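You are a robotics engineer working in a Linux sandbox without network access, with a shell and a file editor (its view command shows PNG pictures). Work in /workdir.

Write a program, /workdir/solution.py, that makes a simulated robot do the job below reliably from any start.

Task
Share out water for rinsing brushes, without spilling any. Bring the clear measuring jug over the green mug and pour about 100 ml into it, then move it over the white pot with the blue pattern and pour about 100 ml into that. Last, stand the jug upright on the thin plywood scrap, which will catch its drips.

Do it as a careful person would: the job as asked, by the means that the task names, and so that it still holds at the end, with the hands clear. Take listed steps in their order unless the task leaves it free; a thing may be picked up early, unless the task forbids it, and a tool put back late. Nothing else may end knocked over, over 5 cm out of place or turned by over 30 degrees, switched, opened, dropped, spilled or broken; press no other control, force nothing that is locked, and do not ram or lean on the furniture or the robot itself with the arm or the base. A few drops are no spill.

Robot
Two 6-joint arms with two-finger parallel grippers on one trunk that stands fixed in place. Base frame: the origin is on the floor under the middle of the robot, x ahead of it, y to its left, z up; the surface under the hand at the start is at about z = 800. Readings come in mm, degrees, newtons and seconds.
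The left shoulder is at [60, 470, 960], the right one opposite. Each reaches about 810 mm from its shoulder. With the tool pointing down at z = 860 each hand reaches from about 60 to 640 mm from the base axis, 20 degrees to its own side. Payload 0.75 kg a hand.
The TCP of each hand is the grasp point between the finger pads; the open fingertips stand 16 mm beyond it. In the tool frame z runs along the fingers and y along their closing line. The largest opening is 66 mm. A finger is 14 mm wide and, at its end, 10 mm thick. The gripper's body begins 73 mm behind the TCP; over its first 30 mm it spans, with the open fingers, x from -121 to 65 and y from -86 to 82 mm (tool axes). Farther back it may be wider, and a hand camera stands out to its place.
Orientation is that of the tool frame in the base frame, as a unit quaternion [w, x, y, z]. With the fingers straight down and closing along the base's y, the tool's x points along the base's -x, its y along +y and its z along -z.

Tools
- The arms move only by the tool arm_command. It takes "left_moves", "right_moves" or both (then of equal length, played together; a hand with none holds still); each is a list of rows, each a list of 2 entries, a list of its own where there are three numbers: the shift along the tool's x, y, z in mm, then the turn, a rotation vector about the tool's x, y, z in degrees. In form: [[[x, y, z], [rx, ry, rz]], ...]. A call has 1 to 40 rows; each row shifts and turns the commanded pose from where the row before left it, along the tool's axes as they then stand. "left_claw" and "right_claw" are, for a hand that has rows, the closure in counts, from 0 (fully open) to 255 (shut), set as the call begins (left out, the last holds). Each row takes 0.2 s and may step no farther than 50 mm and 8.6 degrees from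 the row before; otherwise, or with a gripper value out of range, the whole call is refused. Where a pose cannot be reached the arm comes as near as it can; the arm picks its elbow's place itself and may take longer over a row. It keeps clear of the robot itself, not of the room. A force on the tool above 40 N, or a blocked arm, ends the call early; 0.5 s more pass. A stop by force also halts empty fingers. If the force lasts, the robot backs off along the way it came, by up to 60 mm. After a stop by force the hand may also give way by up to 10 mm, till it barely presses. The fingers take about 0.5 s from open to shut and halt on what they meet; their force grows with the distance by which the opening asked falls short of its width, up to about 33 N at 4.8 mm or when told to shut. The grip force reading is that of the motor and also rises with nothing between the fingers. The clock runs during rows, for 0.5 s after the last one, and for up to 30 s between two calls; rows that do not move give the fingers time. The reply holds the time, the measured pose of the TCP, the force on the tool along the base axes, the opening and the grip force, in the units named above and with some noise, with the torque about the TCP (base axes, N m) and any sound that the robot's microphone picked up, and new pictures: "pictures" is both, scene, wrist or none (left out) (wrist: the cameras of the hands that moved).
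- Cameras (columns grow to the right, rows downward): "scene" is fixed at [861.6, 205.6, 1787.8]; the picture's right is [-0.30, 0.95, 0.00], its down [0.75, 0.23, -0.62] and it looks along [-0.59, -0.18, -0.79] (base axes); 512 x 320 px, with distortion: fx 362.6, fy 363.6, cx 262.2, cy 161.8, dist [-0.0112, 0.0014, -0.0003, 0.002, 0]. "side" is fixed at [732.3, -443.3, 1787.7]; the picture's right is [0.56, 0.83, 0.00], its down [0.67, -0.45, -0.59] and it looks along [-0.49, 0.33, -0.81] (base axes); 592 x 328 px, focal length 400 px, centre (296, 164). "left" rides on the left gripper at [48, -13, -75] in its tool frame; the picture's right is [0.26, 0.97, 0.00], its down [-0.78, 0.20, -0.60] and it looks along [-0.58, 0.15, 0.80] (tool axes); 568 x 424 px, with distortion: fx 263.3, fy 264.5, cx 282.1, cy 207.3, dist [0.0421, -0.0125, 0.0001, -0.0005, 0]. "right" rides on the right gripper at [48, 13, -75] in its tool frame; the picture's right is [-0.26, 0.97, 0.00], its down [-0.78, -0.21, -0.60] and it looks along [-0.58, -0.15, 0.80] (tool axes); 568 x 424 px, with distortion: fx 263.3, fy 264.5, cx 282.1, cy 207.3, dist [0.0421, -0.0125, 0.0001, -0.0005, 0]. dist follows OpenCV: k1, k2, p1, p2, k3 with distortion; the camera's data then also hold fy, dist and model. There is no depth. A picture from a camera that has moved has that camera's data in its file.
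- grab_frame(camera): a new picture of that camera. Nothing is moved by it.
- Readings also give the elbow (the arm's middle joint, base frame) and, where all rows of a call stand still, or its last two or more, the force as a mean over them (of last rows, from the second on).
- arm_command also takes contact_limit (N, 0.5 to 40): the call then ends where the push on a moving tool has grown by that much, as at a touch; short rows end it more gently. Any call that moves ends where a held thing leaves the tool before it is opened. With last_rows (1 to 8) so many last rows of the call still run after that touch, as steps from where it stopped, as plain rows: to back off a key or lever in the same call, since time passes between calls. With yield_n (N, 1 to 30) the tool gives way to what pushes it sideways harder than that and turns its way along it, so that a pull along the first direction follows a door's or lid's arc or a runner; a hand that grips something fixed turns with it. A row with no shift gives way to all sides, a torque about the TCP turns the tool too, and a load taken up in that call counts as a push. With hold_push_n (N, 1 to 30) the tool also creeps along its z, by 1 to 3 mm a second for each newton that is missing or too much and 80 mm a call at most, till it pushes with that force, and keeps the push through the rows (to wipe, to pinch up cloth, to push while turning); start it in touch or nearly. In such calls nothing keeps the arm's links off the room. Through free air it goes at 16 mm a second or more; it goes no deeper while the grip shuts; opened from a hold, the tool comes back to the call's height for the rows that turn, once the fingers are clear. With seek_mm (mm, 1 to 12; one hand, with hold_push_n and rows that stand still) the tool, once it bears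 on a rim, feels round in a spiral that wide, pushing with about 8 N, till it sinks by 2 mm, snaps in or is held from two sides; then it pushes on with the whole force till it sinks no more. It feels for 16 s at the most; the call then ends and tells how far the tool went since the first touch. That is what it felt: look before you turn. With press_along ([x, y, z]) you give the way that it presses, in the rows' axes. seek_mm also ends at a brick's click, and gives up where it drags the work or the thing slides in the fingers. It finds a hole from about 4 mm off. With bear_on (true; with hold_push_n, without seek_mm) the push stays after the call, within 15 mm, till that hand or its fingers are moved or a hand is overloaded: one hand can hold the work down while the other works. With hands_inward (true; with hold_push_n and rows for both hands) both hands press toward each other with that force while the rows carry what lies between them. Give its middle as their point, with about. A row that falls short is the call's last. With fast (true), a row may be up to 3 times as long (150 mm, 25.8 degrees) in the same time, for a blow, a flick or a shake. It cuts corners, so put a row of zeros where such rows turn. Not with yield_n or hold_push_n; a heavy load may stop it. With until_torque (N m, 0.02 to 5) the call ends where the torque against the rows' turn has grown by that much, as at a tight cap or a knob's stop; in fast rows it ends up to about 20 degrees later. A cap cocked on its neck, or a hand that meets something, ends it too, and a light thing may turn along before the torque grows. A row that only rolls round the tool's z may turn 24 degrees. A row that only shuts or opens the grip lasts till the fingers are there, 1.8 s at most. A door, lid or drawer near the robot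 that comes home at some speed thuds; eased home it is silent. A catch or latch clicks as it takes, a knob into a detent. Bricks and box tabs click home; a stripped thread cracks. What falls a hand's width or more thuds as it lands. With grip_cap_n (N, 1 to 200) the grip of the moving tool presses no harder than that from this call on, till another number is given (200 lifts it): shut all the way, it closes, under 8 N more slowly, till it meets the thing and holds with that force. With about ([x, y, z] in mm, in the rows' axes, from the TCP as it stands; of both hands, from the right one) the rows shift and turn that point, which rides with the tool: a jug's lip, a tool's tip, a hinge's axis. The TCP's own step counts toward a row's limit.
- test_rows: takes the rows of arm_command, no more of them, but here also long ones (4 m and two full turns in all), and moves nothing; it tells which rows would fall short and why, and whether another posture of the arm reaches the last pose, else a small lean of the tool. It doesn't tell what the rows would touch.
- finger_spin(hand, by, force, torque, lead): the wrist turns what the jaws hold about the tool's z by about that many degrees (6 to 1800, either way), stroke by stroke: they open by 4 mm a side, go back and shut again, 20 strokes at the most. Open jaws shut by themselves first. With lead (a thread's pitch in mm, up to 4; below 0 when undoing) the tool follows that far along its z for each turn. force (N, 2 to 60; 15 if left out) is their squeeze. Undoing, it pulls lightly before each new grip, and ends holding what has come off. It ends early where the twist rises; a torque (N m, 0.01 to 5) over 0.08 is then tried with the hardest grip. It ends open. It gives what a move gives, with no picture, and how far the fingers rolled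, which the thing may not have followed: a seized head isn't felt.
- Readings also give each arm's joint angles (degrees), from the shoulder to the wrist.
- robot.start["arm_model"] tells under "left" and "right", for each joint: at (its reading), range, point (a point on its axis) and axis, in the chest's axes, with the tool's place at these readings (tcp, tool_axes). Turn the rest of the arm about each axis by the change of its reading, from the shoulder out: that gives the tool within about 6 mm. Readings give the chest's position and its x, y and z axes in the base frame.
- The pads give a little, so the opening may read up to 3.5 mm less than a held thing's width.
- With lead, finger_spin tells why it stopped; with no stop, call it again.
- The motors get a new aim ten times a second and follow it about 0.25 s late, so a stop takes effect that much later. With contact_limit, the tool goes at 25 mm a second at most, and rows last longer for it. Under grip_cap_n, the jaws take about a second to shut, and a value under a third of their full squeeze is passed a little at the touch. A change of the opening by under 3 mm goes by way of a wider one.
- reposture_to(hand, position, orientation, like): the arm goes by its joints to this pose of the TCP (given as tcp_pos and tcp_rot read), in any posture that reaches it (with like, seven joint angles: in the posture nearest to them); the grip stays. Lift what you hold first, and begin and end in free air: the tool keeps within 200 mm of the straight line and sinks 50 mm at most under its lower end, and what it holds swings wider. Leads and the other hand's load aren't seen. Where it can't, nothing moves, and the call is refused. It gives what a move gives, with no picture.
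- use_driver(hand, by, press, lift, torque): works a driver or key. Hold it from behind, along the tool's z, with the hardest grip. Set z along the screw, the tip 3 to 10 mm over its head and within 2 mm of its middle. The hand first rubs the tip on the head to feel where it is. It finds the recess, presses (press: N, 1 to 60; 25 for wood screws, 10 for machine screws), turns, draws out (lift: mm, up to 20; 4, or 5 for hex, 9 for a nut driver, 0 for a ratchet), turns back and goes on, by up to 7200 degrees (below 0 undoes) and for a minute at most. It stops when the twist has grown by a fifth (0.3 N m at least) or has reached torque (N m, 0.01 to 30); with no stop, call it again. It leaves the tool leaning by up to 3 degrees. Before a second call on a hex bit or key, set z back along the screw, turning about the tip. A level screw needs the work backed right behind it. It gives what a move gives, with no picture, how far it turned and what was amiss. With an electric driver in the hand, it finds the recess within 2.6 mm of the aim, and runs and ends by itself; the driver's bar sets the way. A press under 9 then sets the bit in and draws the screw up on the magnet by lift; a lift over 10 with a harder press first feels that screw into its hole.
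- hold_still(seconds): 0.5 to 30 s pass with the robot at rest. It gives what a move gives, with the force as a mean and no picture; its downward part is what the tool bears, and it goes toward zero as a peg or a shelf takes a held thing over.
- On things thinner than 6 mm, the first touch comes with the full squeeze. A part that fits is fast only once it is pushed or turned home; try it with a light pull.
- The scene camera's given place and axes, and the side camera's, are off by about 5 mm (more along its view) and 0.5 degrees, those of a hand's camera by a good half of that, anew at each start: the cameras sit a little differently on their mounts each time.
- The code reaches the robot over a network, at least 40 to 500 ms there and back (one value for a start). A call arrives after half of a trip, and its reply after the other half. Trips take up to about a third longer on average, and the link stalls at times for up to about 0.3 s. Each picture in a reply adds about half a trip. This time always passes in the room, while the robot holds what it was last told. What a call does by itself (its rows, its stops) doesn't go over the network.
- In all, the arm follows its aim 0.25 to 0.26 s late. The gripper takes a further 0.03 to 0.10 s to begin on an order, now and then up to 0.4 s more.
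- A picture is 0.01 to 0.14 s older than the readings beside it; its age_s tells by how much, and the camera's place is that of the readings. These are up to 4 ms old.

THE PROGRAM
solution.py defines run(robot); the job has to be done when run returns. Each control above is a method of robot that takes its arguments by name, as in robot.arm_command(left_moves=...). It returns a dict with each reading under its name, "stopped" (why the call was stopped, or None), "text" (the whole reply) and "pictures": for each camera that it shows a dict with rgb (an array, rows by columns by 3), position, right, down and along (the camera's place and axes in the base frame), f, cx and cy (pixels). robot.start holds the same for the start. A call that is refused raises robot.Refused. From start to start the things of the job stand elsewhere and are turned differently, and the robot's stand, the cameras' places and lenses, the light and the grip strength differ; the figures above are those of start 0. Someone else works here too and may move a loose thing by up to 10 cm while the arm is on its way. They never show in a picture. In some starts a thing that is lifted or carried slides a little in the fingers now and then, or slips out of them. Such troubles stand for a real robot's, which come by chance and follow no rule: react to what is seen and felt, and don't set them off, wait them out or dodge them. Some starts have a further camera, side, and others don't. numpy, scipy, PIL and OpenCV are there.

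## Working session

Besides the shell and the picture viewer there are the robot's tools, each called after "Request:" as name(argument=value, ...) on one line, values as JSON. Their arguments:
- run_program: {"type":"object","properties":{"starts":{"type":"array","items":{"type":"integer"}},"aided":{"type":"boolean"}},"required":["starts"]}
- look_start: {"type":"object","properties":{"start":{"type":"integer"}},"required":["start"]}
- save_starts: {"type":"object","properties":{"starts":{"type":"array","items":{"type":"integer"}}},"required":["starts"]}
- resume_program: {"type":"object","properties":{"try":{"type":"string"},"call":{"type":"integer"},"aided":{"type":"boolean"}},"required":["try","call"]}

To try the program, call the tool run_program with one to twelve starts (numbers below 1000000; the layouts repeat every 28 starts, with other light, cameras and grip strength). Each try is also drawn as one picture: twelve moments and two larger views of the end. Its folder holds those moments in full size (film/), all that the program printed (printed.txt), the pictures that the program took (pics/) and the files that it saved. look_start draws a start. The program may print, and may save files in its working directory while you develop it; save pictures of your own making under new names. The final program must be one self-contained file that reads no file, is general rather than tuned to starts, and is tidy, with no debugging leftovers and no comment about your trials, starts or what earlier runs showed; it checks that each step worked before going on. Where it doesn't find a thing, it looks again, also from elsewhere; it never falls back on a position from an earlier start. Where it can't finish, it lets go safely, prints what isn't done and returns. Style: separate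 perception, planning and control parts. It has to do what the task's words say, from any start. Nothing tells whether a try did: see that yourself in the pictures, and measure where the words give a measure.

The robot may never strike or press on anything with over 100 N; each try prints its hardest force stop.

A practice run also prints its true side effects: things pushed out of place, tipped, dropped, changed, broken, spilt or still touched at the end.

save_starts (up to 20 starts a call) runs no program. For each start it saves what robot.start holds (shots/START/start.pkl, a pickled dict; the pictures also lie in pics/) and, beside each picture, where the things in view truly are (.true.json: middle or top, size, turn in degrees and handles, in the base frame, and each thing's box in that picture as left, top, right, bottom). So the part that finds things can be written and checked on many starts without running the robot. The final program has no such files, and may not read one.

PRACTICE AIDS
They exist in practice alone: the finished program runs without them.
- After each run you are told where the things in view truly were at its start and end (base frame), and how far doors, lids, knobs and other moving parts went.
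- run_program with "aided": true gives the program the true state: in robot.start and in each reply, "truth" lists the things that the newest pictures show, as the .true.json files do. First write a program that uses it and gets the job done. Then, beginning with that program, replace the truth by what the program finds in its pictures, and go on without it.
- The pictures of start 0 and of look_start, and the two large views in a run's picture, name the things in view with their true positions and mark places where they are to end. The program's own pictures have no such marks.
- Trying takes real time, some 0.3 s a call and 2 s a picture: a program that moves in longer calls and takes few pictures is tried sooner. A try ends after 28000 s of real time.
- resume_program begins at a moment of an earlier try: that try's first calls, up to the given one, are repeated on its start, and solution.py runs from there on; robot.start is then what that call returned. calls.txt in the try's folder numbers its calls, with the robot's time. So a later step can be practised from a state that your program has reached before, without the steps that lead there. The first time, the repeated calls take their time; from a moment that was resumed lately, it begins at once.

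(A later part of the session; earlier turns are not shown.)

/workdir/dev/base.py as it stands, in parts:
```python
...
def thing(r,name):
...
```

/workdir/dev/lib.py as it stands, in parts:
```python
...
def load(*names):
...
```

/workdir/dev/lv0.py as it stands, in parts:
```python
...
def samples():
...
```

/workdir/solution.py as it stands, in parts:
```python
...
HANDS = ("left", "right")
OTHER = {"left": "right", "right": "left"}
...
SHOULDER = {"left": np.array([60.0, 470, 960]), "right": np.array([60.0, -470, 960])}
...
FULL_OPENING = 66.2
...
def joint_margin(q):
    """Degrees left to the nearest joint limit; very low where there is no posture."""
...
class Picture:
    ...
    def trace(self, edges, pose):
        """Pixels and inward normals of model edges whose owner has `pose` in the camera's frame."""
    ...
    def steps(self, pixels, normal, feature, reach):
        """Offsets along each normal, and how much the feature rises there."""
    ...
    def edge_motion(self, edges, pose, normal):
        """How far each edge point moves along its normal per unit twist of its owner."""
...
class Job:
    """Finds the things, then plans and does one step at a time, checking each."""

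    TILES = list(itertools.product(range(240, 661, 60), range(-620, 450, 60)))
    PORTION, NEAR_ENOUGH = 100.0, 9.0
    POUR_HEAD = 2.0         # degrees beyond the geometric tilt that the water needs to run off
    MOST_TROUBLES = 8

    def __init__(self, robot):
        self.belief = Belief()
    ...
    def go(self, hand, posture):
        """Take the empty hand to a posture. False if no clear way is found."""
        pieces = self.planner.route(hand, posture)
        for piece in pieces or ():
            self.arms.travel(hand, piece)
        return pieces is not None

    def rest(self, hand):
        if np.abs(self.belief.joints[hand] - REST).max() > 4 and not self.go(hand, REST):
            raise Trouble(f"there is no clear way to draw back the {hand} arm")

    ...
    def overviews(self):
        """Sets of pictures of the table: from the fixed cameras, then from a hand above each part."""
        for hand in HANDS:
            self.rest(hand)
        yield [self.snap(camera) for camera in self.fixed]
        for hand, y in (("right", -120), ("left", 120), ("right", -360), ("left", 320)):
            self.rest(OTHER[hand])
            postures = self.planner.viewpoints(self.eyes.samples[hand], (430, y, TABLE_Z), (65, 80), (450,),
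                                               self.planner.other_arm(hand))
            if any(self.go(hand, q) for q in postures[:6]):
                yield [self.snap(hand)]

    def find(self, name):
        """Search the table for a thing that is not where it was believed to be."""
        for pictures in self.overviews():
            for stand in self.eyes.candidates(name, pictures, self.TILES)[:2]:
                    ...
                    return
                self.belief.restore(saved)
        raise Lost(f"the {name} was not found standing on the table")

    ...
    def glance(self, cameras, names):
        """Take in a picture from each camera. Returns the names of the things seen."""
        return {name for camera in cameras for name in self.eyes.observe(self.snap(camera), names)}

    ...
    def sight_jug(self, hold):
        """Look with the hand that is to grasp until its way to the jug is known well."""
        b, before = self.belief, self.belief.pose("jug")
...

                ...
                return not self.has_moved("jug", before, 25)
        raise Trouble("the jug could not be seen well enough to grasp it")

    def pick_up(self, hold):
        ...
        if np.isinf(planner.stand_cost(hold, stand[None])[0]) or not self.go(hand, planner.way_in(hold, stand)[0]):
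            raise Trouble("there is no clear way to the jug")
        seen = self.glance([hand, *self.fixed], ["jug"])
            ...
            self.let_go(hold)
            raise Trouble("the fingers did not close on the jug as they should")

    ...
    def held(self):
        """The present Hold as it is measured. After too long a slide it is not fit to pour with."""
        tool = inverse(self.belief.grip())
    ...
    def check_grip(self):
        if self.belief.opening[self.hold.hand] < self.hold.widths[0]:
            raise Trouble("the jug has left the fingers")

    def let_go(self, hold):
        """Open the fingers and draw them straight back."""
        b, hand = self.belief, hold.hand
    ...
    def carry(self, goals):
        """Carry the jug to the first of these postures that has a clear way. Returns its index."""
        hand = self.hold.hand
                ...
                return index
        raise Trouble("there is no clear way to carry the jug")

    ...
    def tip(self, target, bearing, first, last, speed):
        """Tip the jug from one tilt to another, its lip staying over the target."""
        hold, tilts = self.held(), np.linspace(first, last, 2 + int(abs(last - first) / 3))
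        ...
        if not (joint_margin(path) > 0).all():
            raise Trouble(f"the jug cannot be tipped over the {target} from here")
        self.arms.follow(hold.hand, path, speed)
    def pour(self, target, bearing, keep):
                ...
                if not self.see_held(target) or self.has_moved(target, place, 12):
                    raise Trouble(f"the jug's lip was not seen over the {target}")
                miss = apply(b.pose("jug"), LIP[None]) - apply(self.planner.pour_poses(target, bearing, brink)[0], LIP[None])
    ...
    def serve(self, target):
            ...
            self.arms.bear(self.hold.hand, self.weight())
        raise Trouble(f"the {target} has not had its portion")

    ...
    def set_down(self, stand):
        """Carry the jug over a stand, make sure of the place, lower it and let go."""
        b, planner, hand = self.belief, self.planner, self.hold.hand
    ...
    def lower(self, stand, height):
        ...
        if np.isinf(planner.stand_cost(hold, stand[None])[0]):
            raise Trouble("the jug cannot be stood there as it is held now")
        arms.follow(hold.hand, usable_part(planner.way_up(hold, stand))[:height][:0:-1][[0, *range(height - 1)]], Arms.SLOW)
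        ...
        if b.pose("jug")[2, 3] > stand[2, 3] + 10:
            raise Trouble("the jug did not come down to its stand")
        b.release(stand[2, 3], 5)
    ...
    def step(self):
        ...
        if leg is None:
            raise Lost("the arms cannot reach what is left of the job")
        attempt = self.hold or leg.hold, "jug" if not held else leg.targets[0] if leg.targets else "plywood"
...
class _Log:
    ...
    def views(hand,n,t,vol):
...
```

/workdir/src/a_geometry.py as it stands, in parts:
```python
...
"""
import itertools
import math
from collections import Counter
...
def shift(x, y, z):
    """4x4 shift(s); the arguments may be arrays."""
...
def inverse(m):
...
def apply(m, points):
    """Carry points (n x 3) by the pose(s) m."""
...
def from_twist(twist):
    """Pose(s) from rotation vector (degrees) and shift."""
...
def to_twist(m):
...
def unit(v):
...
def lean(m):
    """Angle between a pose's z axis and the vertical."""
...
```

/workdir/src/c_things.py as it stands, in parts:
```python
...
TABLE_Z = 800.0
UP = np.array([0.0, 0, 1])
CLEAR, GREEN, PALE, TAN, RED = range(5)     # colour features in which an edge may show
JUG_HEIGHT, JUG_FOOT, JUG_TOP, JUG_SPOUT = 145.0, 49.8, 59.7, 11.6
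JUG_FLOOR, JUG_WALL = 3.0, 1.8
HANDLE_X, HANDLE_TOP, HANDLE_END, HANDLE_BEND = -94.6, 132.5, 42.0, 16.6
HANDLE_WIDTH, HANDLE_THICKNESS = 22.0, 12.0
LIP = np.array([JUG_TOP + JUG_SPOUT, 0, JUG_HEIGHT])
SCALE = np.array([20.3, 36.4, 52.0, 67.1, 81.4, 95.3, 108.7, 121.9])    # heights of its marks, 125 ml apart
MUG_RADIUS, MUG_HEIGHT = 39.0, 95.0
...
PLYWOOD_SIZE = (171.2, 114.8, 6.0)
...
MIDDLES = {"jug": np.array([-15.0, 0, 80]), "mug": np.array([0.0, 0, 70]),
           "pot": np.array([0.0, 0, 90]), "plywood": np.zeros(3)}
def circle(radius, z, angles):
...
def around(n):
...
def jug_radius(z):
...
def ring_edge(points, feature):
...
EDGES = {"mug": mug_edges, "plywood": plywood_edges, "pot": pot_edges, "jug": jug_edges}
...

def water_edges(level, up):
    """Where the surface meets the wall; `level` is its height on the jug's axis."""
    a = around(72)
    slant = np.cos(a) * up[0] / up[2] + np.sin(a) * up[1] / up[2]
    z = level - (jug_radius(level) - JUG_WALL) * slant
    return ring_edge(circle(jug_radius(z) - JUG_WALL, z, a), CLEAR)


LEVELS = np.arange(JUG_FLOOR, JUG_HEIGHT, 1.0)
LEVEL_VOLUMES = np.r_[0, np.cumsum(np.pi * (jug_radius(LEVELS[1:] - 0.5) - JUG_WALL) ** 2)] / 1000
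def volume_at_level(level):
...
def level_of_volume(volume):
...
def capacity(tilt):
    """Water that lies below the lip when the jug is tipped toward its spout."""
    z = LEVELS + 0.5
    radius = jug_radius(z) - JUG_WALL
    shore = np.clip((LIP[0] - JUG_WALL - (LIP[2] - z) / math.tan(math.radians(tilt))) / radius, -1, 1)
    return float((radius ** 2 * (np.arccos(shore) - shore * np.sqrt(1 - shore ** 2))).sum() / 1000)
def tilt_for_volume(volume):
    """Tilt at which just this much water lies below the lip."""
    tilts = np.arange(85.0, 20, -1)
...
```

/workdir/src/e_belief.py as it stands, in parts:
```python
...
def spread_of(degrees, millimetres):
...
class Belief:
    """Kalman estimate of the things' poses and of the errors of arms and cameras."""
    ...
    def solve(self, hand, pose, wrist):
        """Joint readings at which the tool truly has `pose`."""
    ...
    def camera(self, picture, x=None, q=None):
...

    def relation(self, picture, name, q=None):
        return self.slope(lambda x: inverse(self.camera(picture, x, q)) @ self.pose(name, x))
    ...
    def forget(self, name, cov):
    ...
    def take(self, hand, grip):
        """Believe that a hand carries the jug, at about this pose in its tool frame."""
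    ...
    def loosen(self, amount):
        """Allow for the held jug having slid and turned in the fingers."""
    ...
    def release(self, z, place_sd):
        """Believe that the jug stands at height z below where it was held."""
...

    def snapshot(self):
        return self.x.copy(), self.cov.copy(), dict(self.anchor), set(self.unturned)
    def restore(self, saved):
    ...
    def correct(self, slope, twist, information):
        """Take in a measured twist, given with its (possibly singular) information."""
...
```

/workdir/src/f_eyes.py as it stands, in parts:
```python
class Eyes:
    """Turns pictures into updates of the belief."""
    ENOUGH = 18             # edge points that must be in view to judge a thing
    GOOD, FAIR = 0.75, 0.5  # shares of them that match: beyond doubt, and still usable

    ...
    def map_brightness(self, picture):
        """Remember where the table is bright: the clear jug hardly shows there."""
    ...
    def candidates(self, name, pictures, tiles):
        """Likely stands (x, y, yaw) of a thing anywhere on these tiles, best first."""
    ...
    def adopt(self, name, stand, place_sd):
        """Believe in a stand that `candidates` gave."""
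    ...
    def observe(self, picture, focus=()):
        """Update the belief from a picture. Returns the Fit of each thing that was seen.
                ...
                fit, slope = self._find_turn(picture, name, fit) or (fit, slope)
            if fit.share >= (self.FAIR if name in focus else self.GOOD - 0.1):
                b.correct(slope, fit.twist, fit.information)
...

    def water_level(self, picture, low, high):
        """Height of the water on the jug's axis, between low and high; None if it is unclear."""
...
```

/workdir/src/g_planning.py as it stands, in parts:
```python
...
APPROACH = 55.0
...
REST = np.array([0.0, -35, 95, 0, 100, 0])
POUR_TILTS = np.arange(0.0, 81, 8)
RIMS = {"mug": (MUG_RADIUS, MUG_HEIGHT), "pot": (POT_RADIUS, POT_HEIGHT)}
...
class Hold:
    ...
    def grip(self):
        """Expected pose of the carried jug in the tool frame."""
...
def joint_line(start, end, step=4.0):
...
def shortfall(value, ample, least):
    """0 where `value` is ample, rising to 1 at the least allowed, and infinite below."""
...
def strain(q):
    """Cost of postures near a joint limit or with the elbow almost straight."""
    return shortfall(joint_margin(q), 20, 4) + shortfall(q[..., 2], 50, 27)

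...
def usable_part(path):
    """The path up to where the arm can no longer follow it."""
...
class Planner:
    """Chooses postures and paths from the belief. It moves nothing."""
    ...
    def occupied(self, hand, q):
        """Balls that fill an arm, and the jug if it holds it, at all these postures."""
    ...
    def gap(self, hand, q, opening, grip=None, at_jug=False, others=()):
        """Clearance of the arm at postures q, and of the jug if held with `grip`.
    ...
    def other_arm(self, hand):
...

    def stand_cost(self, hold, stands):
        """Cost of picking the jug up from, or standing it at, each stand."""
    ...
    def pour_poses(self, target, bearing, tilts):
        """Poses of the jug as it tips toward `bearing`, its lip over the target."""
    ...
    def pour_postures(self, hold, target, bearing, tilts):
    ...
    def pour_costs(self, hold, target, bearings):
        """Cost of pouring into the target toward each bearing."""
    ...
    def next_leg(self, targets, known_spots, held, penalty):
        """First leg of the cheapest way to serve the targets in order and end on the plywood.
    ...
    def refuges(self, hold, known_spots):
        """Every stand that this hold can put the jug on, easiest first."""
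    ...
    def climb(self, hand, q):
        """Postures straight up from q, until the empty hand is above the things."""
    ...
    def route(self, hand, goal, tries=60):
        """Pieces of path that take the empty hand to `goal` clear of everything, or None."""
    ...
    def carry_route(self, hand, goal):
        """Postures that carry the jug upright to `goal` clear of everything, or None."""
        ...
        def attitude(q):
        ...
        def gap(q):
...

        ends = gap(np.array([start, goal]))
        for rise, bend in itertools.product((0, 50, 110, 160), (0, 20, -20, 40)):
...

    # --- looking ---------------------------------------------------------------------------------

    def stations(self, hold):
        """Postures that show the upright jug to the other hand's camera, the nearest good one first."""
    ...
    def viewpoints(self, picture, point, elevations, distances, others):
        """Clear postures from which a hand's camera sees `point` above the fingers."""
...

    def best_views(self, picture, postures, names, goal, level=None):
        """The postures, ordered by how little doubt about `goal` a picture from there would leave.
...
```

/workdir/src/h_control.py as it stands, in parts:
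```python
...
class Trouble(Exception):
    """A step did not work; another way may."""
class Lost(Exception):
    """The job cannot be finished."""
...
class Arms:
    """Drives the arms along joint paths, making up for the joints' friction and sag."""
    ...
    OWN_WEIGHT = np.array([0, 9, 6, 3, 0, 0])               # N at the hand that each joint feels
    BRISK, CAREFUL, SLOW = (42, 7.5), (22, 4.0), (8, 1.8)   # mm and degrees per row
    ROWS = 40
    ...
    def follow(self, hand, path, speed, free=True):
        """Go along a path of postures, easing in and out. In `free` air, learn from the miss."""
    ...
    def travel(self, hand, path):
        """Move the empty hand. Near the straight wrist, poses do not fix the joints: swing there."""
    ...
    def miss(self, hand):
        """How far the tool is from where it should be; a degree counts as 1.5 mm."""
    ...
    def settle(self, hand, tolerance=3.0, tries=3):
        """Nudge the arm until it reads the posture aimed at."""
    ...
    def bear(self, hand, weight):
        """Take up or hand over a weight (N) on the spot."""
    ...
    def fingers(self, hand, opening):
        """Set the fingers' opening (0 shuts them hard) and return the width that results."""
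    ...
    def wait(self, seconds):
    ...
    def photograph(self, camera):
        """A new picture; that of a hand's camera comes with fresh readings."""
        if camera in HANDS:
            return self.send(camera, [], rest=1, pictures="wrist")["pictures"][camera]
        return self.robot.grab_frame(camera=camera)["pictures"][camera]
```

View /workdir/tmp/a.png

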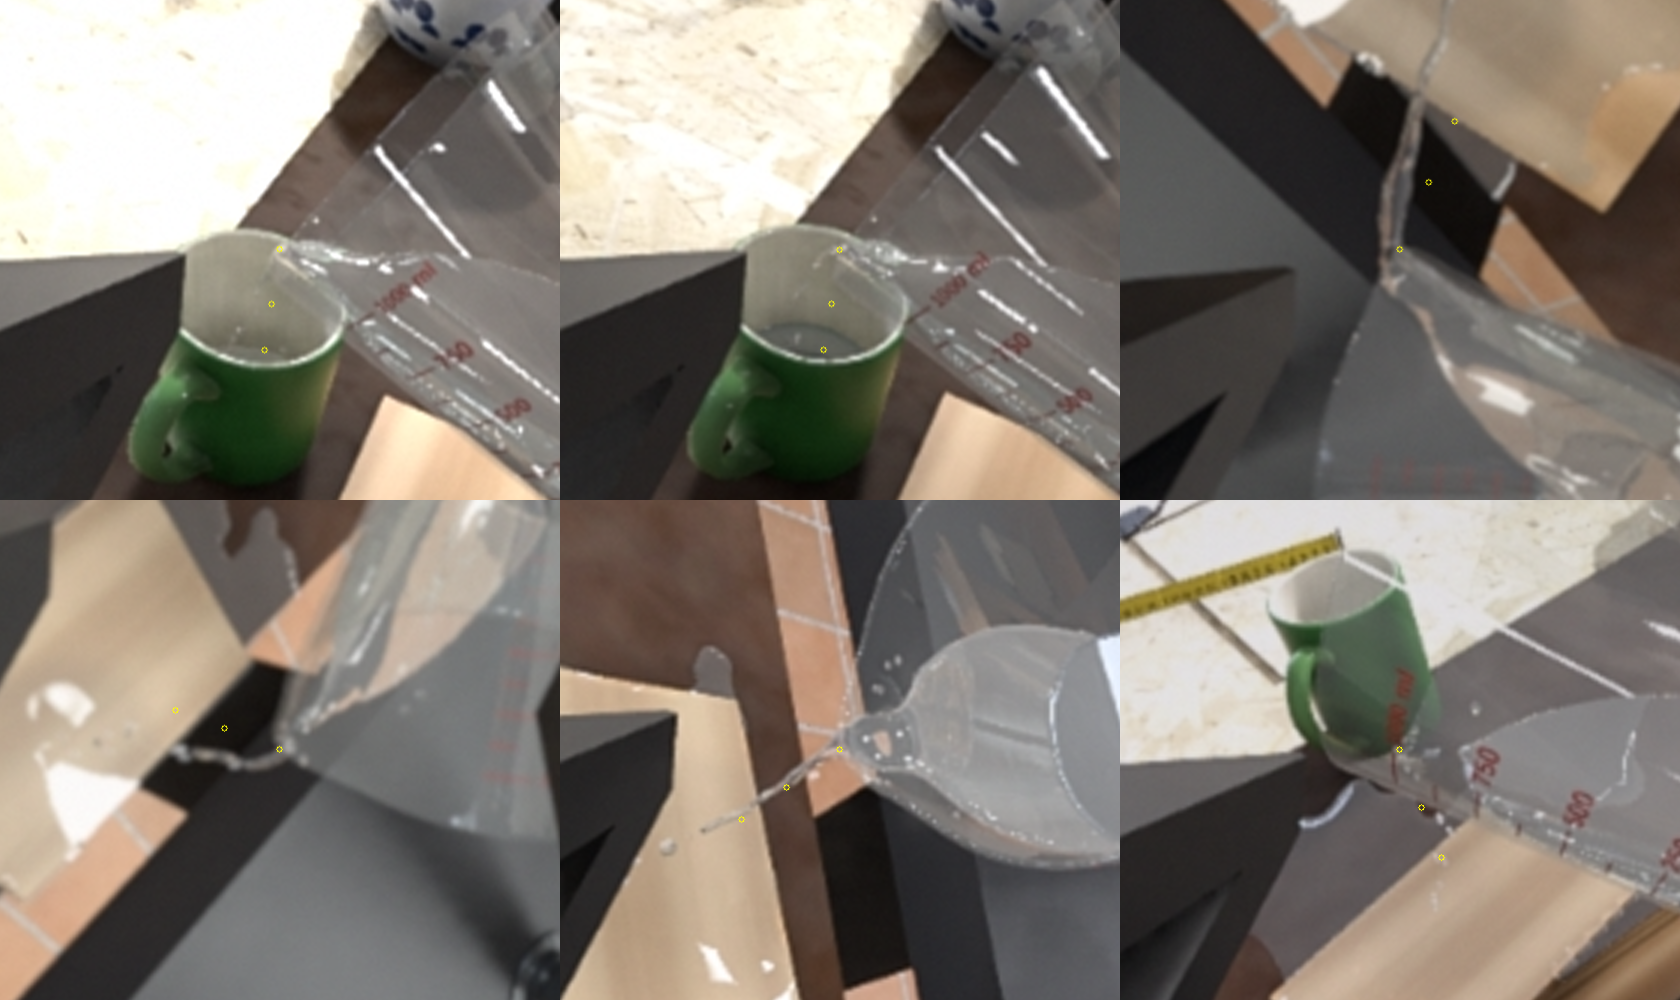

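```bash
cd /workdir; python - <<'E'
p='src/c_things.py'; s=open(p).read()
s=s.replace("JUG_FLOOR, JUG_WALL = 3.0, 1.8\n","JUG_FLOOR, JUG_WALL = 4.8, 1.8\n")
s=s.replace("SCALE = np.array([","THROAT_X, THROAT_Z = 56.5, 126.3        # where the wall gives way to the spout\nSCALE = np.array([")
a=s.index("def water_edges"); b=s.index("LEVELS = np")
s=s[:a]+'''def water_edges(level, up):
    """Outline of the surface; `level` is its height on the jug's axis."""
    a, inset = around(72), JUG_WALL + 1.2
    slant = np.cos(a) * up[0] / up[2] + np.sin(a) * up[1] / up[2]
    z = level - (jug_radius(level) - inset) * slant
    return ring_edge(circle(jug_radius(z) - inset, z, a), CLEAR)


'''+s[b:]
s=s.replace('''    """Water that lies below the lip when the jug is tipped toward its spout."""''','''    """Water that stays in the jug when it is tipped toward its spout."""''')
s=s.replace("(LIP[0] - JUG_WALL - (LIP[2] - z) / math.tan(math.radians(tilt)))","(THROAT_X - (THROAT_Z - z) / math.tan(math.radians(tilt)))")
s=s.replace('"""Tilt at which just this much water lies below the lip."""','"""Tilt at which just this much water stays in the jug."""')
open(p,'w').write(s)

p='src/f_eyes.py'; s=open(p).read()
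a=s.index("    def water_level")
s=s[:a]+'''    def water_volume(self, picture):
        """The water in the upright jug, from the near and far edge of its surface; None if unclear."""
        b = self.belief
        fit = b.fit(picture, "jug")[0]
        if fit.share < self.FAIR + 0.05 or fit.expected < 3 * self.ENOUGH:
            return None
        move, blockers = from_twist(fit.twist), b.blockers(picture, "jug")
        pose, world = b.relation(picture, "jug")[0] @ move, b.pose("jug") @ move
        toward = unit(inverse(pose)[:2, 3])
        levels, scores = np.arange(JUG_FLOOR + 4, 100, 0.25), []
        for level in levels:
            view = b.view(picture, "jug", pose, world, blockers, water_edges(level, world[2, :3]))
            if len(view.edges) < 25:
                scores.append(0)
                continue
            rises = [gain * picture.steps(view.pixels, view.normal, np.full(len(view.edges), feature), 0)[1][:, 0]
                     for feature, gain in ((CLEAR, 0.8), (PALE, 2.5), (RED, 0.7))]
            plain = np.max([np.abs(np.convolve(np.tanh(rise), np.ones(5) / 5, "same")) for rise in rises], 0)
            nearness = unit(view.edges[:, :2]) @ toward
            near, far = (plain[arc].sum() / max(arc.sum(), 8) for arc in (nearness > 0.45, nearness < -0.45))
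            scores.append(math.sqrt(near * far))
        scores = np.array(scores)
        best = levels[scores.argmax()]
        if scores.max() < max(0.45, 1.2 * scores[np.abs(levels - best) > 4].max()):
            return None
        return volume_at_level(best)
'''
open(p,'w').write(s)

p='src/g_planning.py'; s=open(p).read()
s=s.replace('''    """Cost of postures near a joint limit or with the elbow almost straight."""
    return shortfall(joint_margin(q), 20, 4) + shortfall(q[..., 2], 50, 27)''','''    """Cost of postures near a joint limit, or so stretched that friction reads as a large force."""
    return shortfall(joint_margin(q), 20, 4) + shortfall(q[..., 2], 70, 29)''')
a=s.index("        ends = gap(np.array([start, goal]))"); b=s.index("    # --- looking ---")
s=s[:a]+'''        ends, best = gap(np.array([start, goal])), (np.inf, None)
        for rise, bend in itertools.product((0, 50, 110, 170), (0, 20, -20, 40, -40)):
            path = joint_line(start, goal, 3)
            hump = np.sin(np.linspace(0, np.pi, len(path)))[:, None]
            wanted = np.linspace(attitude(start), attitude(goal), len(path)) + hump ** 0.7 * [0, 0, rise / 6]
            path = path + hump * [0, -bend, bend, 0, 0, 0]
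            for _ in range(14):
                now = attitude(path)
                slope = (attitude(path[:, None] + 0.1 * np.eye(6)) - now[:, None]) / 0.1
                step = np.linalg.solve(slope.transpose(0, 2, 1) @ slope + 0.05 * np.eye(3),
                                       (wanted - now)[..., None])
                path = path + np.clip(0.7 * (slope @ step)[..., 0], -10, 10)
            if np.abs(np.diff(path, axis=0)).max() > 12 or np.abs(attitude(path) - wanted).max() > 4:
                continue
            cost = (shortfall(joint_margin(path).min(), 10, 2) + shortfall(path[:, 2].min(), 70, 25)
                    + shortfall((path[:, 4] * np.sign(goal[4])).min(), 22, 7) + rise / 600 + abs(bend) / 200)
            if cost < best[0] and gap(path).min() >= min(20, ends.min() - 3):
                best = cost, path
        return best[1]

'''+s[b:]
open(p,'w').write(s)

p='src/h_control.py'; s=open(p).read()
s=s.replace("BRISK, CAREFUL, SLOW = (42, 7.5), (22, 4.0), (8, 1.8)   # mm and degrees per row","BRISK, CAREFUL = (42, 7.5), (22, 4.0)                   # mm and degrees per row\n    SLOW, GENTLE = (8, 1.8), (3, 0.7)")
open(p,'w').write(s)
E
cat > src/i_job.py <<'E'


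# =============================================================================
# The job
# =============================================================================

class Job:
    """Finds the things, then plans and does one step at a time, checking each."""

    TILES = list(itertools.product(range(240, 661, 60), range(-620, 450, 60)))
    PORTION, NEAR_ENOUGH = 100.0, 11.0
    AGREEMENT = 13.0        # ml within which two opinions on the water confirm each other
    MOST_STEPS, MOST_TROUBLES = 40, 10

    def __init__(self, robot):
        self.belief = Belief()
        self.eyes = Eyes(self.belief)
        self.planner = Planner(self.belief)
        self.arms = Arms(robot, self.belief)
        self.fixed = [name for name in ("scene", "side") if name in robot.start["pictures"]]
        self.unseen = list(EDGES)       # things that still have to be found and seen from close by
        self.waiting = ["mug", "pot"]
        self.poured = dict.fromkeys(self.waiting, 0.0)
        self.volume = None              # of the water in the jug
        self.gauged = False             # whether that was seen since the jug was last tipped
        self.hold = None
        self.spots = []                 # where the jug has stood
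        self.failures = Counter()
        self.finished = False

    # --- moving and looking -----------------------------------------------------------

    def free_hands(self, name="jug"):
        """The hands that hold nothing, the one nearer to the thing first."""
        b = self.belief
        place = b.pose(name)[:3, 3] if name in b.anchor else np.zeros(3)
        return sorted((hand for hand in HANDS if hand != b.holder), key=lambda hand: math.dist(place, SHOULDER[hand]))

    def go(self, hand, posture):
        """Take the empty hand to a posture. False if no clear way is found."""
        if np.abs(self.belief.joints[hand] - posture).max() < 3:
            return True
        pieces = self.planner.route(hand, posture)
        for piece in pieces or ():
            self.arms.travel(hand, piece)
        return pieces is not None

    def rest(self, hand):
        """Draw a hand back out of the way, unless it has the jug."""
        if hand != self.belief.holder and not self.go(hand, REST):
            raise Trouble(f"there is no clear way to draw back the {hand} arm")

    def snap(self, camera):
        data = self.arms.photograph(camera)
        return self.eyes.picture(camera, data, self.arms.read.get(camera))

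    def glance(self, cameras, names):
        """Take in a picture from each camera. Returns the names of the things seen."""
        return {name for camera in cameras for name in self.eyes.observe(self.snap(camera), names)}

    def post(self, hand, names, goal, work=None, level=None):
        """Move an empty hand to a new, good place for seeing things. False if there is none.

        `work` are postures that the other arm is about to take; the view is chosen for the last.
        """
        b = self.belief
        self.rest(OTHER[hand]) if work is None else None
        if b.opening[hand] < FULL_OPENING - 3:
            self.arms.fingers(hand, FULL_OPENING)
        postures = self.planner.views(self.eyes.samples[hand], names, goal, work, level)
        return any(self.go(hand, q) for q in postures[:6])

    def look(self, hand, name, goal):
        """Whether a hand's camera, from a new place, sees a standing thing."""
        return self.post(hand, [name], goal) and name in self.glance([hand], [name])

    def inspect(self, name):
        """Whether a close look shows the thing, and which way the jug's handle points."""
        b, hands = self.belief, self.free_hands(name)
        near, far, misses = hands[0], hands[-1], 0
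        for hand in (near, near, far, near, far):
            if not self.look(hand, name, lambda x: b.pose(name, x)):
                misses += 1
            elif name != "jug" or name not in b.unturned:
                return True
            if misses > 2:
                break
        return False

    def overviews(self):
        """Sets of pictures of the table: from the fixed cameras, then from a hand above each part."""
        for hand in HANDS:
            self.rest(hand)
        yield [self.snap(camera) for camera in self.fixed]
        for hand, y in itertools.product(self.free_hands(), (0, 180, -180, 360, -360)):
            self.rest(OTHER[hand])
            postures = self.planner.viewpoints(self.eyes.samples[hand], (430, y, TABLE_Z), (65, 80), (450,),
                                               self.planner.other_arm(hand))
            if any(self.go(hand, q) for q in postures[:6]):
                yield [self.snap(hand)]

    def find(self, name):
        """Search the table for a thing that is not where it was believed to be."""
        for pictures in self.overviews():
            for stand in self.eyes.candidates(name, pictures, self.TILES)[:2]:
                saved = self.belief.snapshot()
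                self.eyes.adopt(name, stand, 20)
                if self.inspect(name):
                    return
                self.belief.restore(saved)
        raise Lost(f"the {name} was not found standing on the table")

    def survey(self):
        """Get a first idea of where the things stand."""
        first = [self.snap(hand) for hand in HANDS]
        pictures = next(self.overviews())
        self.eyes.map_brightness(pictures[0])
        for name in EDGES:
            for stand in self.eyes.candidates(name, pictures, self.TILES)[:1]:
                self.eyes.adopt(name, stand, 20)
        for picture in pictures + first:
            self.eyes.observe(picture)

    def has_moved(self, name, before, distance):
        b = self.belief
        return name == "jug" and name in b.unturned or math.dist(b.pose(name)[:2, 3], before[:2, 3]) > distance

    def doubt_thing(self, name, why):
        """Have a thing looked for again, and end the present step."""
        self.unseen.append(name)
        raise Trouble(why)

    # --- picking the jug up -------------------------------------------------------------

    def sight_jug(self, hold):
        """Look with the hand that is to grasp until its way to the jug is known well."""
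        b, before = self.belief, self.belief.pose("jug")
        for _ in range(5):
            posture = self.planner.way_in(hold, b.pose("jug"))[-1]
            if self.has_moved("jug", before, 25) or np.isnan(posture).any():
                return False

            def goal(x):
                return inverse(b.tool(hold.hand, posture, x)) @ b.pose("jug", x) @ hold.tool

            if self.look(hold.hand, "jug", goal) and b.doubt(goal) < 2.4:
                return not self.has_moved("jug", before, 25)
        self.doubt_thing("jug", "the jug could not be seen well enough to grasp it")

    def draw_near(self, hold):
        """Bring the open hand before the jug, by stages. False if the jug has been moved meanwhile."""
        b, planner, hand = self.belief, self.planner, hold.hand
        stand = b.pose("jug")
        self.arms.fingers(hand, hold.opening)
        if np.isinf(planner.stand_cost(hold, stand[None])[0]):
            raise Trouble("the jug cannot be reached that way")
        way_in = planner.way_in(hold, stand)
        descent = planner.climb(hand, way_in[0])[::-1]
        for posture in descent[0], descent[-1]:
            if not self.go(hand, posture):
                raise Trouble("there is no clear way to the jug")
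            seen = "jug" in self.glance([*self.fixed, hand], ["jug"])
            if not seen and self.post(OTHER[hand], ["jug"], lambda x: b.pose("jug", x), np.vstack([descent, way_in])):
                seen = "jug" in self.glance([OTHER[hand]], ["jug"])
            if not seen:
                self.doubt_thing("jug", "the jug was not seen before the hand")
            if self.has_moved("jug", stand, 9):
                return False
        return True

    def pick_up(self, hold):
        b, arms, planner, hand = self.belief, self.arms, self.planner, hold.hand
        if not (self.sight_jug(hold) and self.draw_near(hold)):
            return
        self.rest(OTHER[hand])
        stand = b.pose("jug")
        way_in = planner.way_in(hold, stand)
        try:
            arms.follow(hand, way_in[:3], Arms.SLOW)
            arms.follow(hand, way_in[2:], Arms.SLOW, free=False)
            arms.settle(hand)
            if arms.miss(hand) > 8 or not hold.widths[0] < arms.fingers(hand, 0) < hold.widths[1]:
                self.doubt_thing("jug", "the fingers did not close on the jug as they should")
        except Trouble:
            self.let_go(hold)
            raise

        if all(math.dist(stand[:2, 3], spot) > 20 for spot in self.spots):
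            self.spots.append(tuple(stand[:2, 3]))
        self.hold = hold
        b.take(hand, replace(hold, tool=inverse(stand) @ b.tool(hand)).grip)
        arms.bear(hand, self.weight())
        arms.follow(hand, usable_part(planner.way_up(self.held(), stand)), Arms.SLOW)
        self.check_grip()
        self.glance(self.fixed, ["jug"])

    def weight(self):
        return 1.4 + self.volume / 102

    def held(self):
        """The present Hold as it is measured. After too long a slide it is not fit to pour with."""
        tool = inverse(self.belief.grip())
        slide = to_twist(inverse(self.hold.tool) @ tool)
        firm = tool[2, 3] < self.hold.tool[2, 3] + 19 and slide[5] > -8 and abs(slide[1]) < 12
        return replace(self.hold, tool=tool, droop=0, pours=self.hold.pours and firm)

    def has_slipped_out(self):
        return self.hold and self.belief.opening[self.hold.hand] < self.hold.widths[0] / 2

    def check_grip(self):
        if self.has_slipped_out():
            raise Trouble("the jug has left the fingers")

    def let_go(self, hold):
        """Open the fingers and draw them straight back."""
        b, hand = self.belief, hold.hand
        self.arms.fingers(hand, hold.opening)
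        back = b.tool(hand, self.arms.aim[hand]) @ shift(0, 0, np.linspace(0, -APPROACH, 4))
        self.arms.follow(hand, usable_part(b.solve(hand, back, hold.wrist)), Arms.SLOW, free=False)

    # --- carrying and watching ----------------------------------------------------------

    def carry(self, goals):
        """Carry the jug to the first of these postures that has a clear way. Returns its index."""
        hand = self.hold.hand
        if len(goals) and np.abs(goals[0] - self.belief.joints[hand]).max() < 5:
            return 0
        self.rest(OTHER[hand])
        for index, goal in enumerate(goals):
            path = self.planner.carry_route(hand, goal)
            if path is not None:
                self.arms.follow(hand, path, Arms.CAREFUL)
                self.check_grip()
                return index
        raise Trouble("there is no clear way to carry the jug")

    def watch(self, name, work):
        """Post the free hand to see the held jug and a thing during the `work`."""
        b = self.belief
        b.loosen(1)
        self.post(OTHER[b.holder], ["jug", name], lambda x: inverse(b.pose(name, x)) @ b.pose("jug", x), work)

    def see_held(self, name):
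        """Look at the held jug and a thing, with more cameras if need be. Returns what was seen."""
        self.check_grip()
        self.belief.loosen(1)
        names = ["jug", name]
        fits = self.eyes.observe(self.snap(OTHER[self.hold.hand]), names)
        if all(name in fits and fits[name].share > Eyes.SOUND for name in names):
            return set(fits)
        return set(fits) | self.glance(self.fixed, names)

    def arrive(self, name, work):
        """See the jug and the thing it was brought to, from elsewhere if need be."""
        seen = set()
        for _ in range(3):
            self.watch(name, work)
            seen |= self.see_held(name)
            if {"jug", name} <= seen:
                return
        if name not in seen:
            self.doubt_thing(name, f"the {name} was not seen beside the jug")
        raise Trouble(f"the jug was not seen beside the {name}")

    # --- measuring the water ------------------------------------------------------------------

    def water_pictures(self):
        """Close pictures of the upright jug from a free hand, each from a new place."""
        b, hand = self.belief, self.free_hands()[0]
        if self.hold:
            if math.dist(b.tool(hand)[:3, 3], b.pose("jug")[:3, 3]) < 300:
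                yield self.snap(hand)
            self.carry(self.planner.stations(self.held()))
        for _ in range(5):
            if self.post(hand, ["jug"], lambda x: b.pose("jug", x), level=level_of_volume(self.volume or 300)):
                yield self.snap(hand)

    def gauge(self):
        """Collect opinions on the water in the jug until two agree. Its last tilt gives the first."""
        b = self.belief
        opinions = [] if self.volume is None else [self.volume]
        for picture in self.water_pictures():
            if self.hold:
                self.check_grip()
                b.loosen(1)
            volume = self.eyes.water_volume(picture) if "jug" in self.eyes.observe(picture, ["jug"]) else None
            if volume is not None:
                opinions.append(volume)
                if np.diff(sorted(opinions)).min(initial=np.inf) < self.AGREEMENT:
                    break
        if not opinions:
            self.doubt_thing("jug", "the water in the jug could not be seen")
        self.account(float(np.median(opinions)))
        self.gauged = True

    def account(self, volume):
        """Book what has left the jug to the vessel whose turn it is."""
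        if self.volume is not None:
            self.poured[self.waiting[0]] += self.volume - volume
        self.volume = volume

    # --- pouring ----------------------------------------------------------------------------

    def tip(self, target, bearing, first, last, speed):
        """Tip the jug from one tilt to another, its lip staying over the target."""
        hold, tilts = self.held(), np.linspace(first, last, 2 + int(abs(last - first) / 3))
        path = self.planner.pour_postures(hold, target, bearing, tilts)
        if not (joint_margin(path) > 0).all():
            raise Trouble(f"the jug cannot be tipped over the {target} from here")
        self.arms.follow(hold.hand, path, speed)

    def take_aim(self, target, bearing, tilt):
        """Make sure that the lip of the tipped jug is where it should be."""
        b, place = self.belief, self.belief.pose(target)
        for allowed in (6, 6, 9, RIMS[target][0] / 3):
            seen = self.see_held(target)
            if "jug" not in seen or self.has_moved(target, place, 12) or not self.held().pours:
                break
            lips = apply(np.array([b.pose("jug"), *self.planner.pour_poses(target, bearing, [tilt])]), LIP[None])
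            if np.linalg.norm(lips[0] - lips[1]) < allowed:
                return
            self.tip(target, bearing, tilt, tilt, Arms.SLOW)
            self.arms.settle(self.hold.hand)
        raise Trouble(f"the jug's lip was not seen over the {target}")

    def upright(self, way):
        """Bring the tipped jug upright, back along the postures `way`."""
        b, hand = self.belief, self.hold.hand
        for last_try in (False, False, True):
            back = way[lean(b.tool(hand, way[:, None]) @ b.grip())[:, 0] < lean(b.pose("jug")) - 3][::-1]
            try:
                return self.arms.follow(hand, np.vstack([self.arms.aim[hand], back, way[0]]), Arms.CAREFUL)
            except Trouble:
                if last_try or self.has_slipped_out():
                    raise

    def pour(self, target, bearing, offset):
        """Pour what the target still lacks, erring on the low side. Returns the tilt that was reached.

        `offset` is how much more tilt than its shape suggests the jug has been seen to need.
        """
        b, hand = self.belief, self.hold.hand
        way = usable_part(self.planner.pour_postures(self.held(), target, bearing, np.arange(0, 81, 4)))
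        brink = tilt_for_volume(self.volume) - 6
        try:
            self.tip(target, bearing, 0, brink, Arms.CAREFUL)
            self.take_aim(target, bearing, brink)
            lack, before = self.PORTION - self.poured[target], self.volume
            keep = before - lack + min(18 * b.tilt_doubt(), lack / 5)
            full = tilt_for_volume(keep) + offset
            self.tip(target, bearing, brink, brink + 4, Arms.SLOW)
            self.account(keep)
            self.gauged = False
            self.tip(target, bearing, brink + 4, full, Arms.GENTLE)
            self.arms.wait(3.0)
            self.see_held(target)
            reached = float(lean(b.pose("jug")))
            self.account(min(before, capacity(reached - offset)))
            self.tip(target, bearing, full, min(brink, full - 8), Arms.CAREFUL)
            self.arms.wait(1.0)
        finally:
            self.upright(way)
        self.arms.bear(hand, self.weight())
        self.arms.wait(1.0)
        return reached

    def has_enough(self, target):
        return self.poured[target] > self.PORTION - self.NEAR_ENOUGH or self.volume < self.NEAR_ENOUGH

    def serve(self, target):
        """Bring the jug over the target and pour, topping up until the jug has given a portion."""
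        b, planner, place = self.belief, self.planner, self.belief.pose(target)
        bearings = np.arange(0, 360, 10)
        costs = planner.pour_costs(self.held(), target, bearings)
        bearings = bearings[np.argsort(costs)[:min(8, np.isfinite(costs).sum())]]
        works = planner.pour_postures(self.held(), target, bearings, POUR_TILTS)
        choice = self.carry(works[:, 0])
        bearing, work = bearings[choice], works[choice, [0, 2, 4, 6, 10, 8]]
        self.arrive(target, work)
        watcher = OTHER[self.hold.hand]
        post, offset = b.joints[watcher], 0.0
        for _ in range(4):
            if self.has_moved(target, place, 15) or not self.held().pours:
                return
            if np.isinf(planner.pour_costs(self.held(), target, [bearing])[0]):
                raise Trouble(f"the jug cannot be tipped over the {target} as it is held now")
            reached = self.pour(target, bearing, offset)
            self.gauge()
            if self.has_enough(target):
                return
            offset = reached - tilt_for_volume(self.volume)
            self.carry(work[:1])
            self.go(watcher, post)
            if target not in self.see_held(target):
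                self.arrive(target, work)
        raise Trouble(f"the {target} has not had its portion")

    # --- standing the jug -----------------------------------------------------------------------

    def set_down(self, stand):
        """Carry the jug over a stand, make sure of the place, lower it and let go."""
        b, planner = self.belief, self.planner
        places = {name: b.pose(name) for name in ("mug", "pot", "plywood")}
        way_up = usable_part(planner.way_up(self.held(), stand))
        self.carry(way_up[:1:-1])
        on_board = stand[2, 3] > TABLE_Z + 1
        beside = "plywood" if on_board else min(places, key=lambda name: math.dist(places[name][:2, 3], stand[:2, 3]))
        self.arrive(beside, np.vstack([planner.way_in(self.held(), stand)[:1], way_up[::-2], way_up[2]]))
        self.glance(self.fixed, list(places))
        if any(self.has_moved(name, place, 15) for name, place in places.items()):
            return
        if on_board:
            stand = shift(*(b.pose("plywood") - places["plywood"])[:2, 3], 0) @ stand
        self.lower(stand, beside)

    def lower(self, stand, beside):
        """Lower the jug to just over its stand, look at how it hangs, then stand it and let go."""
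        b, arms, planner, hand = self.belief, self.arms, self.planner, self.hold.hand
        if np.isinf(planner.stand_cost(self.held(), stand[None])[0]):
            raise Trouble("the jug cannot be stood there as it is held now")
        arms.follow(hand, planner.way_down(self.held(), stand, 25), Arms.SLOW)
        self.see_held(beside)
        hold = self.held()
        arms.follow(hand, planner.way_down(hold, stand, 10), Arms.GENTLE)
        arms.settle(hand)
        arms.follow(hand, planner.way_down(hold, stand, -2), Arms.GENTLE, free=False)
        arms.bear(hand, 0)
        if b.pose("jug")[2, 3] > stand[2, 3] + 10:
            raise Trouble("the jug did not come down to its stand")
        b.release(stand[2, 3], 5)
        self.hold = None
        self.unseen.append("jug")
        self.let_go(hold)

    def on_plywood(self):
        b = self.belief
        place = (inverse(b.pose("plywood")) @ b.pose("jug"))[:2, 3]
        return (np.abs(place) < np.array(PLYWOOD_SIZE[:2]) / 2 - JUG_FOOT + 10).all()

    # --- the whole ----------------------------------------------------------------------------------

    def step(self):
        """Do the next thing: look for what is in doubt, measure the water, or move the jug."""
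        b = self.belief
        if b.overview is None:
            self.survey()
        if not self.hold and "jug" in b.unturned and "jug" not in self.unseen:
            self.unseen.append("jug")
        while self.unseen:
            if self.hold:
                self.carry(self.planner.stations(self.held()))
            if self.unseen[0] not in b.anchor or not self.inspect(self.unseen[0]):
                self.find(self.unseen[0])
            self.unseen.pop(0)
        if not self.gauged:
            return self.gauge()
        if self.waiting and self.has_enough(self.waiting[0]):
            self.waiting.pop(0)
        if not self.hold and not self.waiting and self.on_plywood():
            self.finished = True
        else:
            self.move_jug()

    def move_jug(self):
        """Plan the rest of the job afresh and do its first move."""
        held = self.hold and self.held()

        def penalty(hold, move):
            return 3 * self.failures[self.hold if hold is held else hold, move]

        leg = self.planner.next_leg(self.waiting, self.spots or [tuple(self.belief.pose("jug")[:2, 3])], held, penalty)
        if leg is None:
            raise Lost("the arms cannot reach what is left of the job")
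        attempt = self.hold or leg.hold, "jug" if not held else leg.targets[0] if leg.targets else "plywood"
        try:
            if not held:
                self.pick_up(leg.hold)
            elif leg.targets:
                self.serve(leg.targets[0])
            else:
                self.set_down(leg.stand)
        except Trouble:
            self.failures[attempt] += 1
            raise

    def forget_jug_if_lost(self):
        if self.has_slipped_out():
            self.belief.drop()
            self.arms.load[self.hold.hand] = 0.0
            self.hold = None
            self.unseen.append("jug")

    def work(self):
        troubles = 0
        for _ in range(self.MOST_STEPS):
            try:
                self.step()
            except Trouble as trouble:
                troubles += 1
                if troubles > self.MOST_TROUBLES:
                    raise Lost(trouble) from trouble
                print(f"Trying again, because {trouble}.")
                self.forget_jug_if_lost()
            if self.finished:
                return
        raise Lost("the job takes too many steps")

    def withdraw(self):
        """Stand the jug somewhere safe if it is still held, and draw both hands back."""
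        self.forget_jug_if_lost()
        for stand in self.planner.refuges(self.held(), self.spots)[:40:5] if self.hold else ():
            with contextlib.suppress(Trouble):
                if self.hold:
                    self.carry(usable_part(self.planner.way_up(self.held(), stand))[:1:-1])
                    self.lower(stand, "plywood")
        for hand in 2 * HANDS:
            with contextlib.suppress(Trouble):
                self.rest(hand)

    def report(self):
        for target, amount in self.poured.items():
            enough = amount > self.PORTION - self.NEAR_ENOUGH
            print(f"The {target} has had about {amount:.0f} ml" + ("." if enough else ": not done."))
        if self.finished:
            print("The jug stands on the plywood.")
        else:
            print("Not done: standing the jug on the plywood" + ("; it is still held." if self.hold else "."))


def run(robot):
    job = Job(robot)
    try:
        job.work()
    except Lost as reason:
        print(f"Stopping, because {reason}.")
    job.withdraw()
    job.report()
E
python - <<'E'
p='/workdir/src/i_job.py'; s=open(p).read()
s=s.replace('''        self.rest(OTHER[hand]) if work is None else None
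''','''        if work is None:
            self.rest(OTHER[hand])
''')
open(p,'w').write(s)
p='/workdir/src/a_geometry.py'; s=open(p).read()
s=s.replace("import itertools\n","import contextlib\nimport itertools\n")
open(p,'w').write(s)
p='/workdir/src/f_eyes.py'; s=open(p).read()
s=s.replace("    GOOD, FAIR = 0.75, 0.5  # shares of them that match: beyond doubt, and still usable","    GOOD, SOUND, FAIR = 0.75, 0.62, 0.5     # shares of them that match, down to what is still usable")
s=s.replace("self.GOOD - 0.1","self.SOUND")
open(p,'w').write(s)
p='/workdir/src/e_belief.py'; s=open(p).read()
s=s.replace('''    def relation(self''','''    def tilt_doubt(self):
        """Standard deviation (degrees) of the jug's tilt toward its spout."""
        slope = self.slope(lambda x: self.pose("jug", x))[1][1]
        return math.sqrt(slope @ self.cov @ slope)

    def relation(self''')
s=s.replace('''    def snapshot(self):''','''    def drop(self):
        """Believe nothing about where the jug is."""
        self.holder = None
        del self.anchor["jug"]

    def snapshot(self):''')
open(p,'w').write(s)
p='/workdir/src/g_planning.py'; s=open(p).read()
s=s.replace('''    def stand_cost(self''','''    def way_down(self, hold, stand, height):
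        """Postures that lower the held jug from where it is to this height over a stand."""
        b = self.belief
        heights = np.linspace(b.pose("jug")[2, 3] - stand[2, 3], height, 8)
        return usable_part(b.solve(hold.hand, shift(0, 0, heights) @ stand @ inverse(hold.grip), hold.wrist))

    def stand_cost(self''')
a=s.index("    def best_views")
s=s[:a]+'''    def views(self, picture, names, goal, work=None, level=None):
        """New postures for a hand's camera to see the things, the most telling about `goal` first.

        `work` are postures of the other arm to keep clear of; it is to be seen in the last of them.
        Given a `level`, the water's surface at that height in the jug is to be seen as well.
        """
        b, hand, other = self.belief, picture.name, OTHER[picture.name]
        now = b.joints[other]
        work = np.vstack([now] if work is None else [now, work])
        others = self.occupied(other, work)
        b.joints[other] = work[-1]
        point = np.mean([apply(b.pose(name), MIDDLES[name][None])[0] for name in names], 0)
        if level:
            point, elevations, distances = point - 20 * UP, (16, 27, 38, 48), (255, 290, 330)
        else:
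            elevations = (72, 84) if names[0] in b.unturned else (28, 42, 58, 75)
            distances = (260, 320, 400, 490)
        postures = self.viewpoints(picture, point, elevations, distances, others)
        postures = postures[np.abs(postures - b.joints[hand]).max(1, initial=0) > 15]
        doubts = self.doubts_left(picture, postures, names, goal, level)
        b.joints[other] = now
        return postures[np.argsort(doubts)]

    def doubts_left(self, picture, postures, names, goal, level):
        """For each posture, how much doubt about `goal` a picture from there would leave."""
        b = self.belief
        slope = b.slope(goal)[1] * spread_of(0.7, 1)[:, None]
        saved, doubts = b.snapshot(), []
        blockers = {name: b.blockers(picture, name) for name in names}
        for q in postures:
            b.forget("shake", np.diag(b.PRIORS["shake"] ** 2))
            doubt = np.abs(q - b.joints[picture.name]).max() / 600
            for name in names:
                pose, relation = b.relation(picture, name, q)
                view = b.view(picture, name, pose, b.pose(name), blockers[name])
                motion = picture.edge_motion(view.edges, pose, view.normal)
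                b.correct(relation, np.zeros(6), motion.T @ (view.contrast[:, None] ** 2 * motion))
                doubt += 2 * max(0.0, 1 - view.contrast.sum() / (130 if name == "jug" else 90))
                if level:
                    view = b.view(picture, name, pose, b.pose(name), blockers[name], water_edges(level, UP))
                    rise = picture.edge_motion(view.edges, pose, view.normal)[:, 5] * view.contrast
                    doubt += 8 / (np.linalg.norm(rise) + 0.1)
            doubts.append(doubt + math.sqrt(np.trace(slope @ b.cov @ slope.T)))
            b.restore(saved)
        return doubts
'''
open(p,'w').write(s)
E
cd dev; ./build.sh; python -m pyflakes ../solution.py
```

```text
python3.13: No module named pyflakes
```

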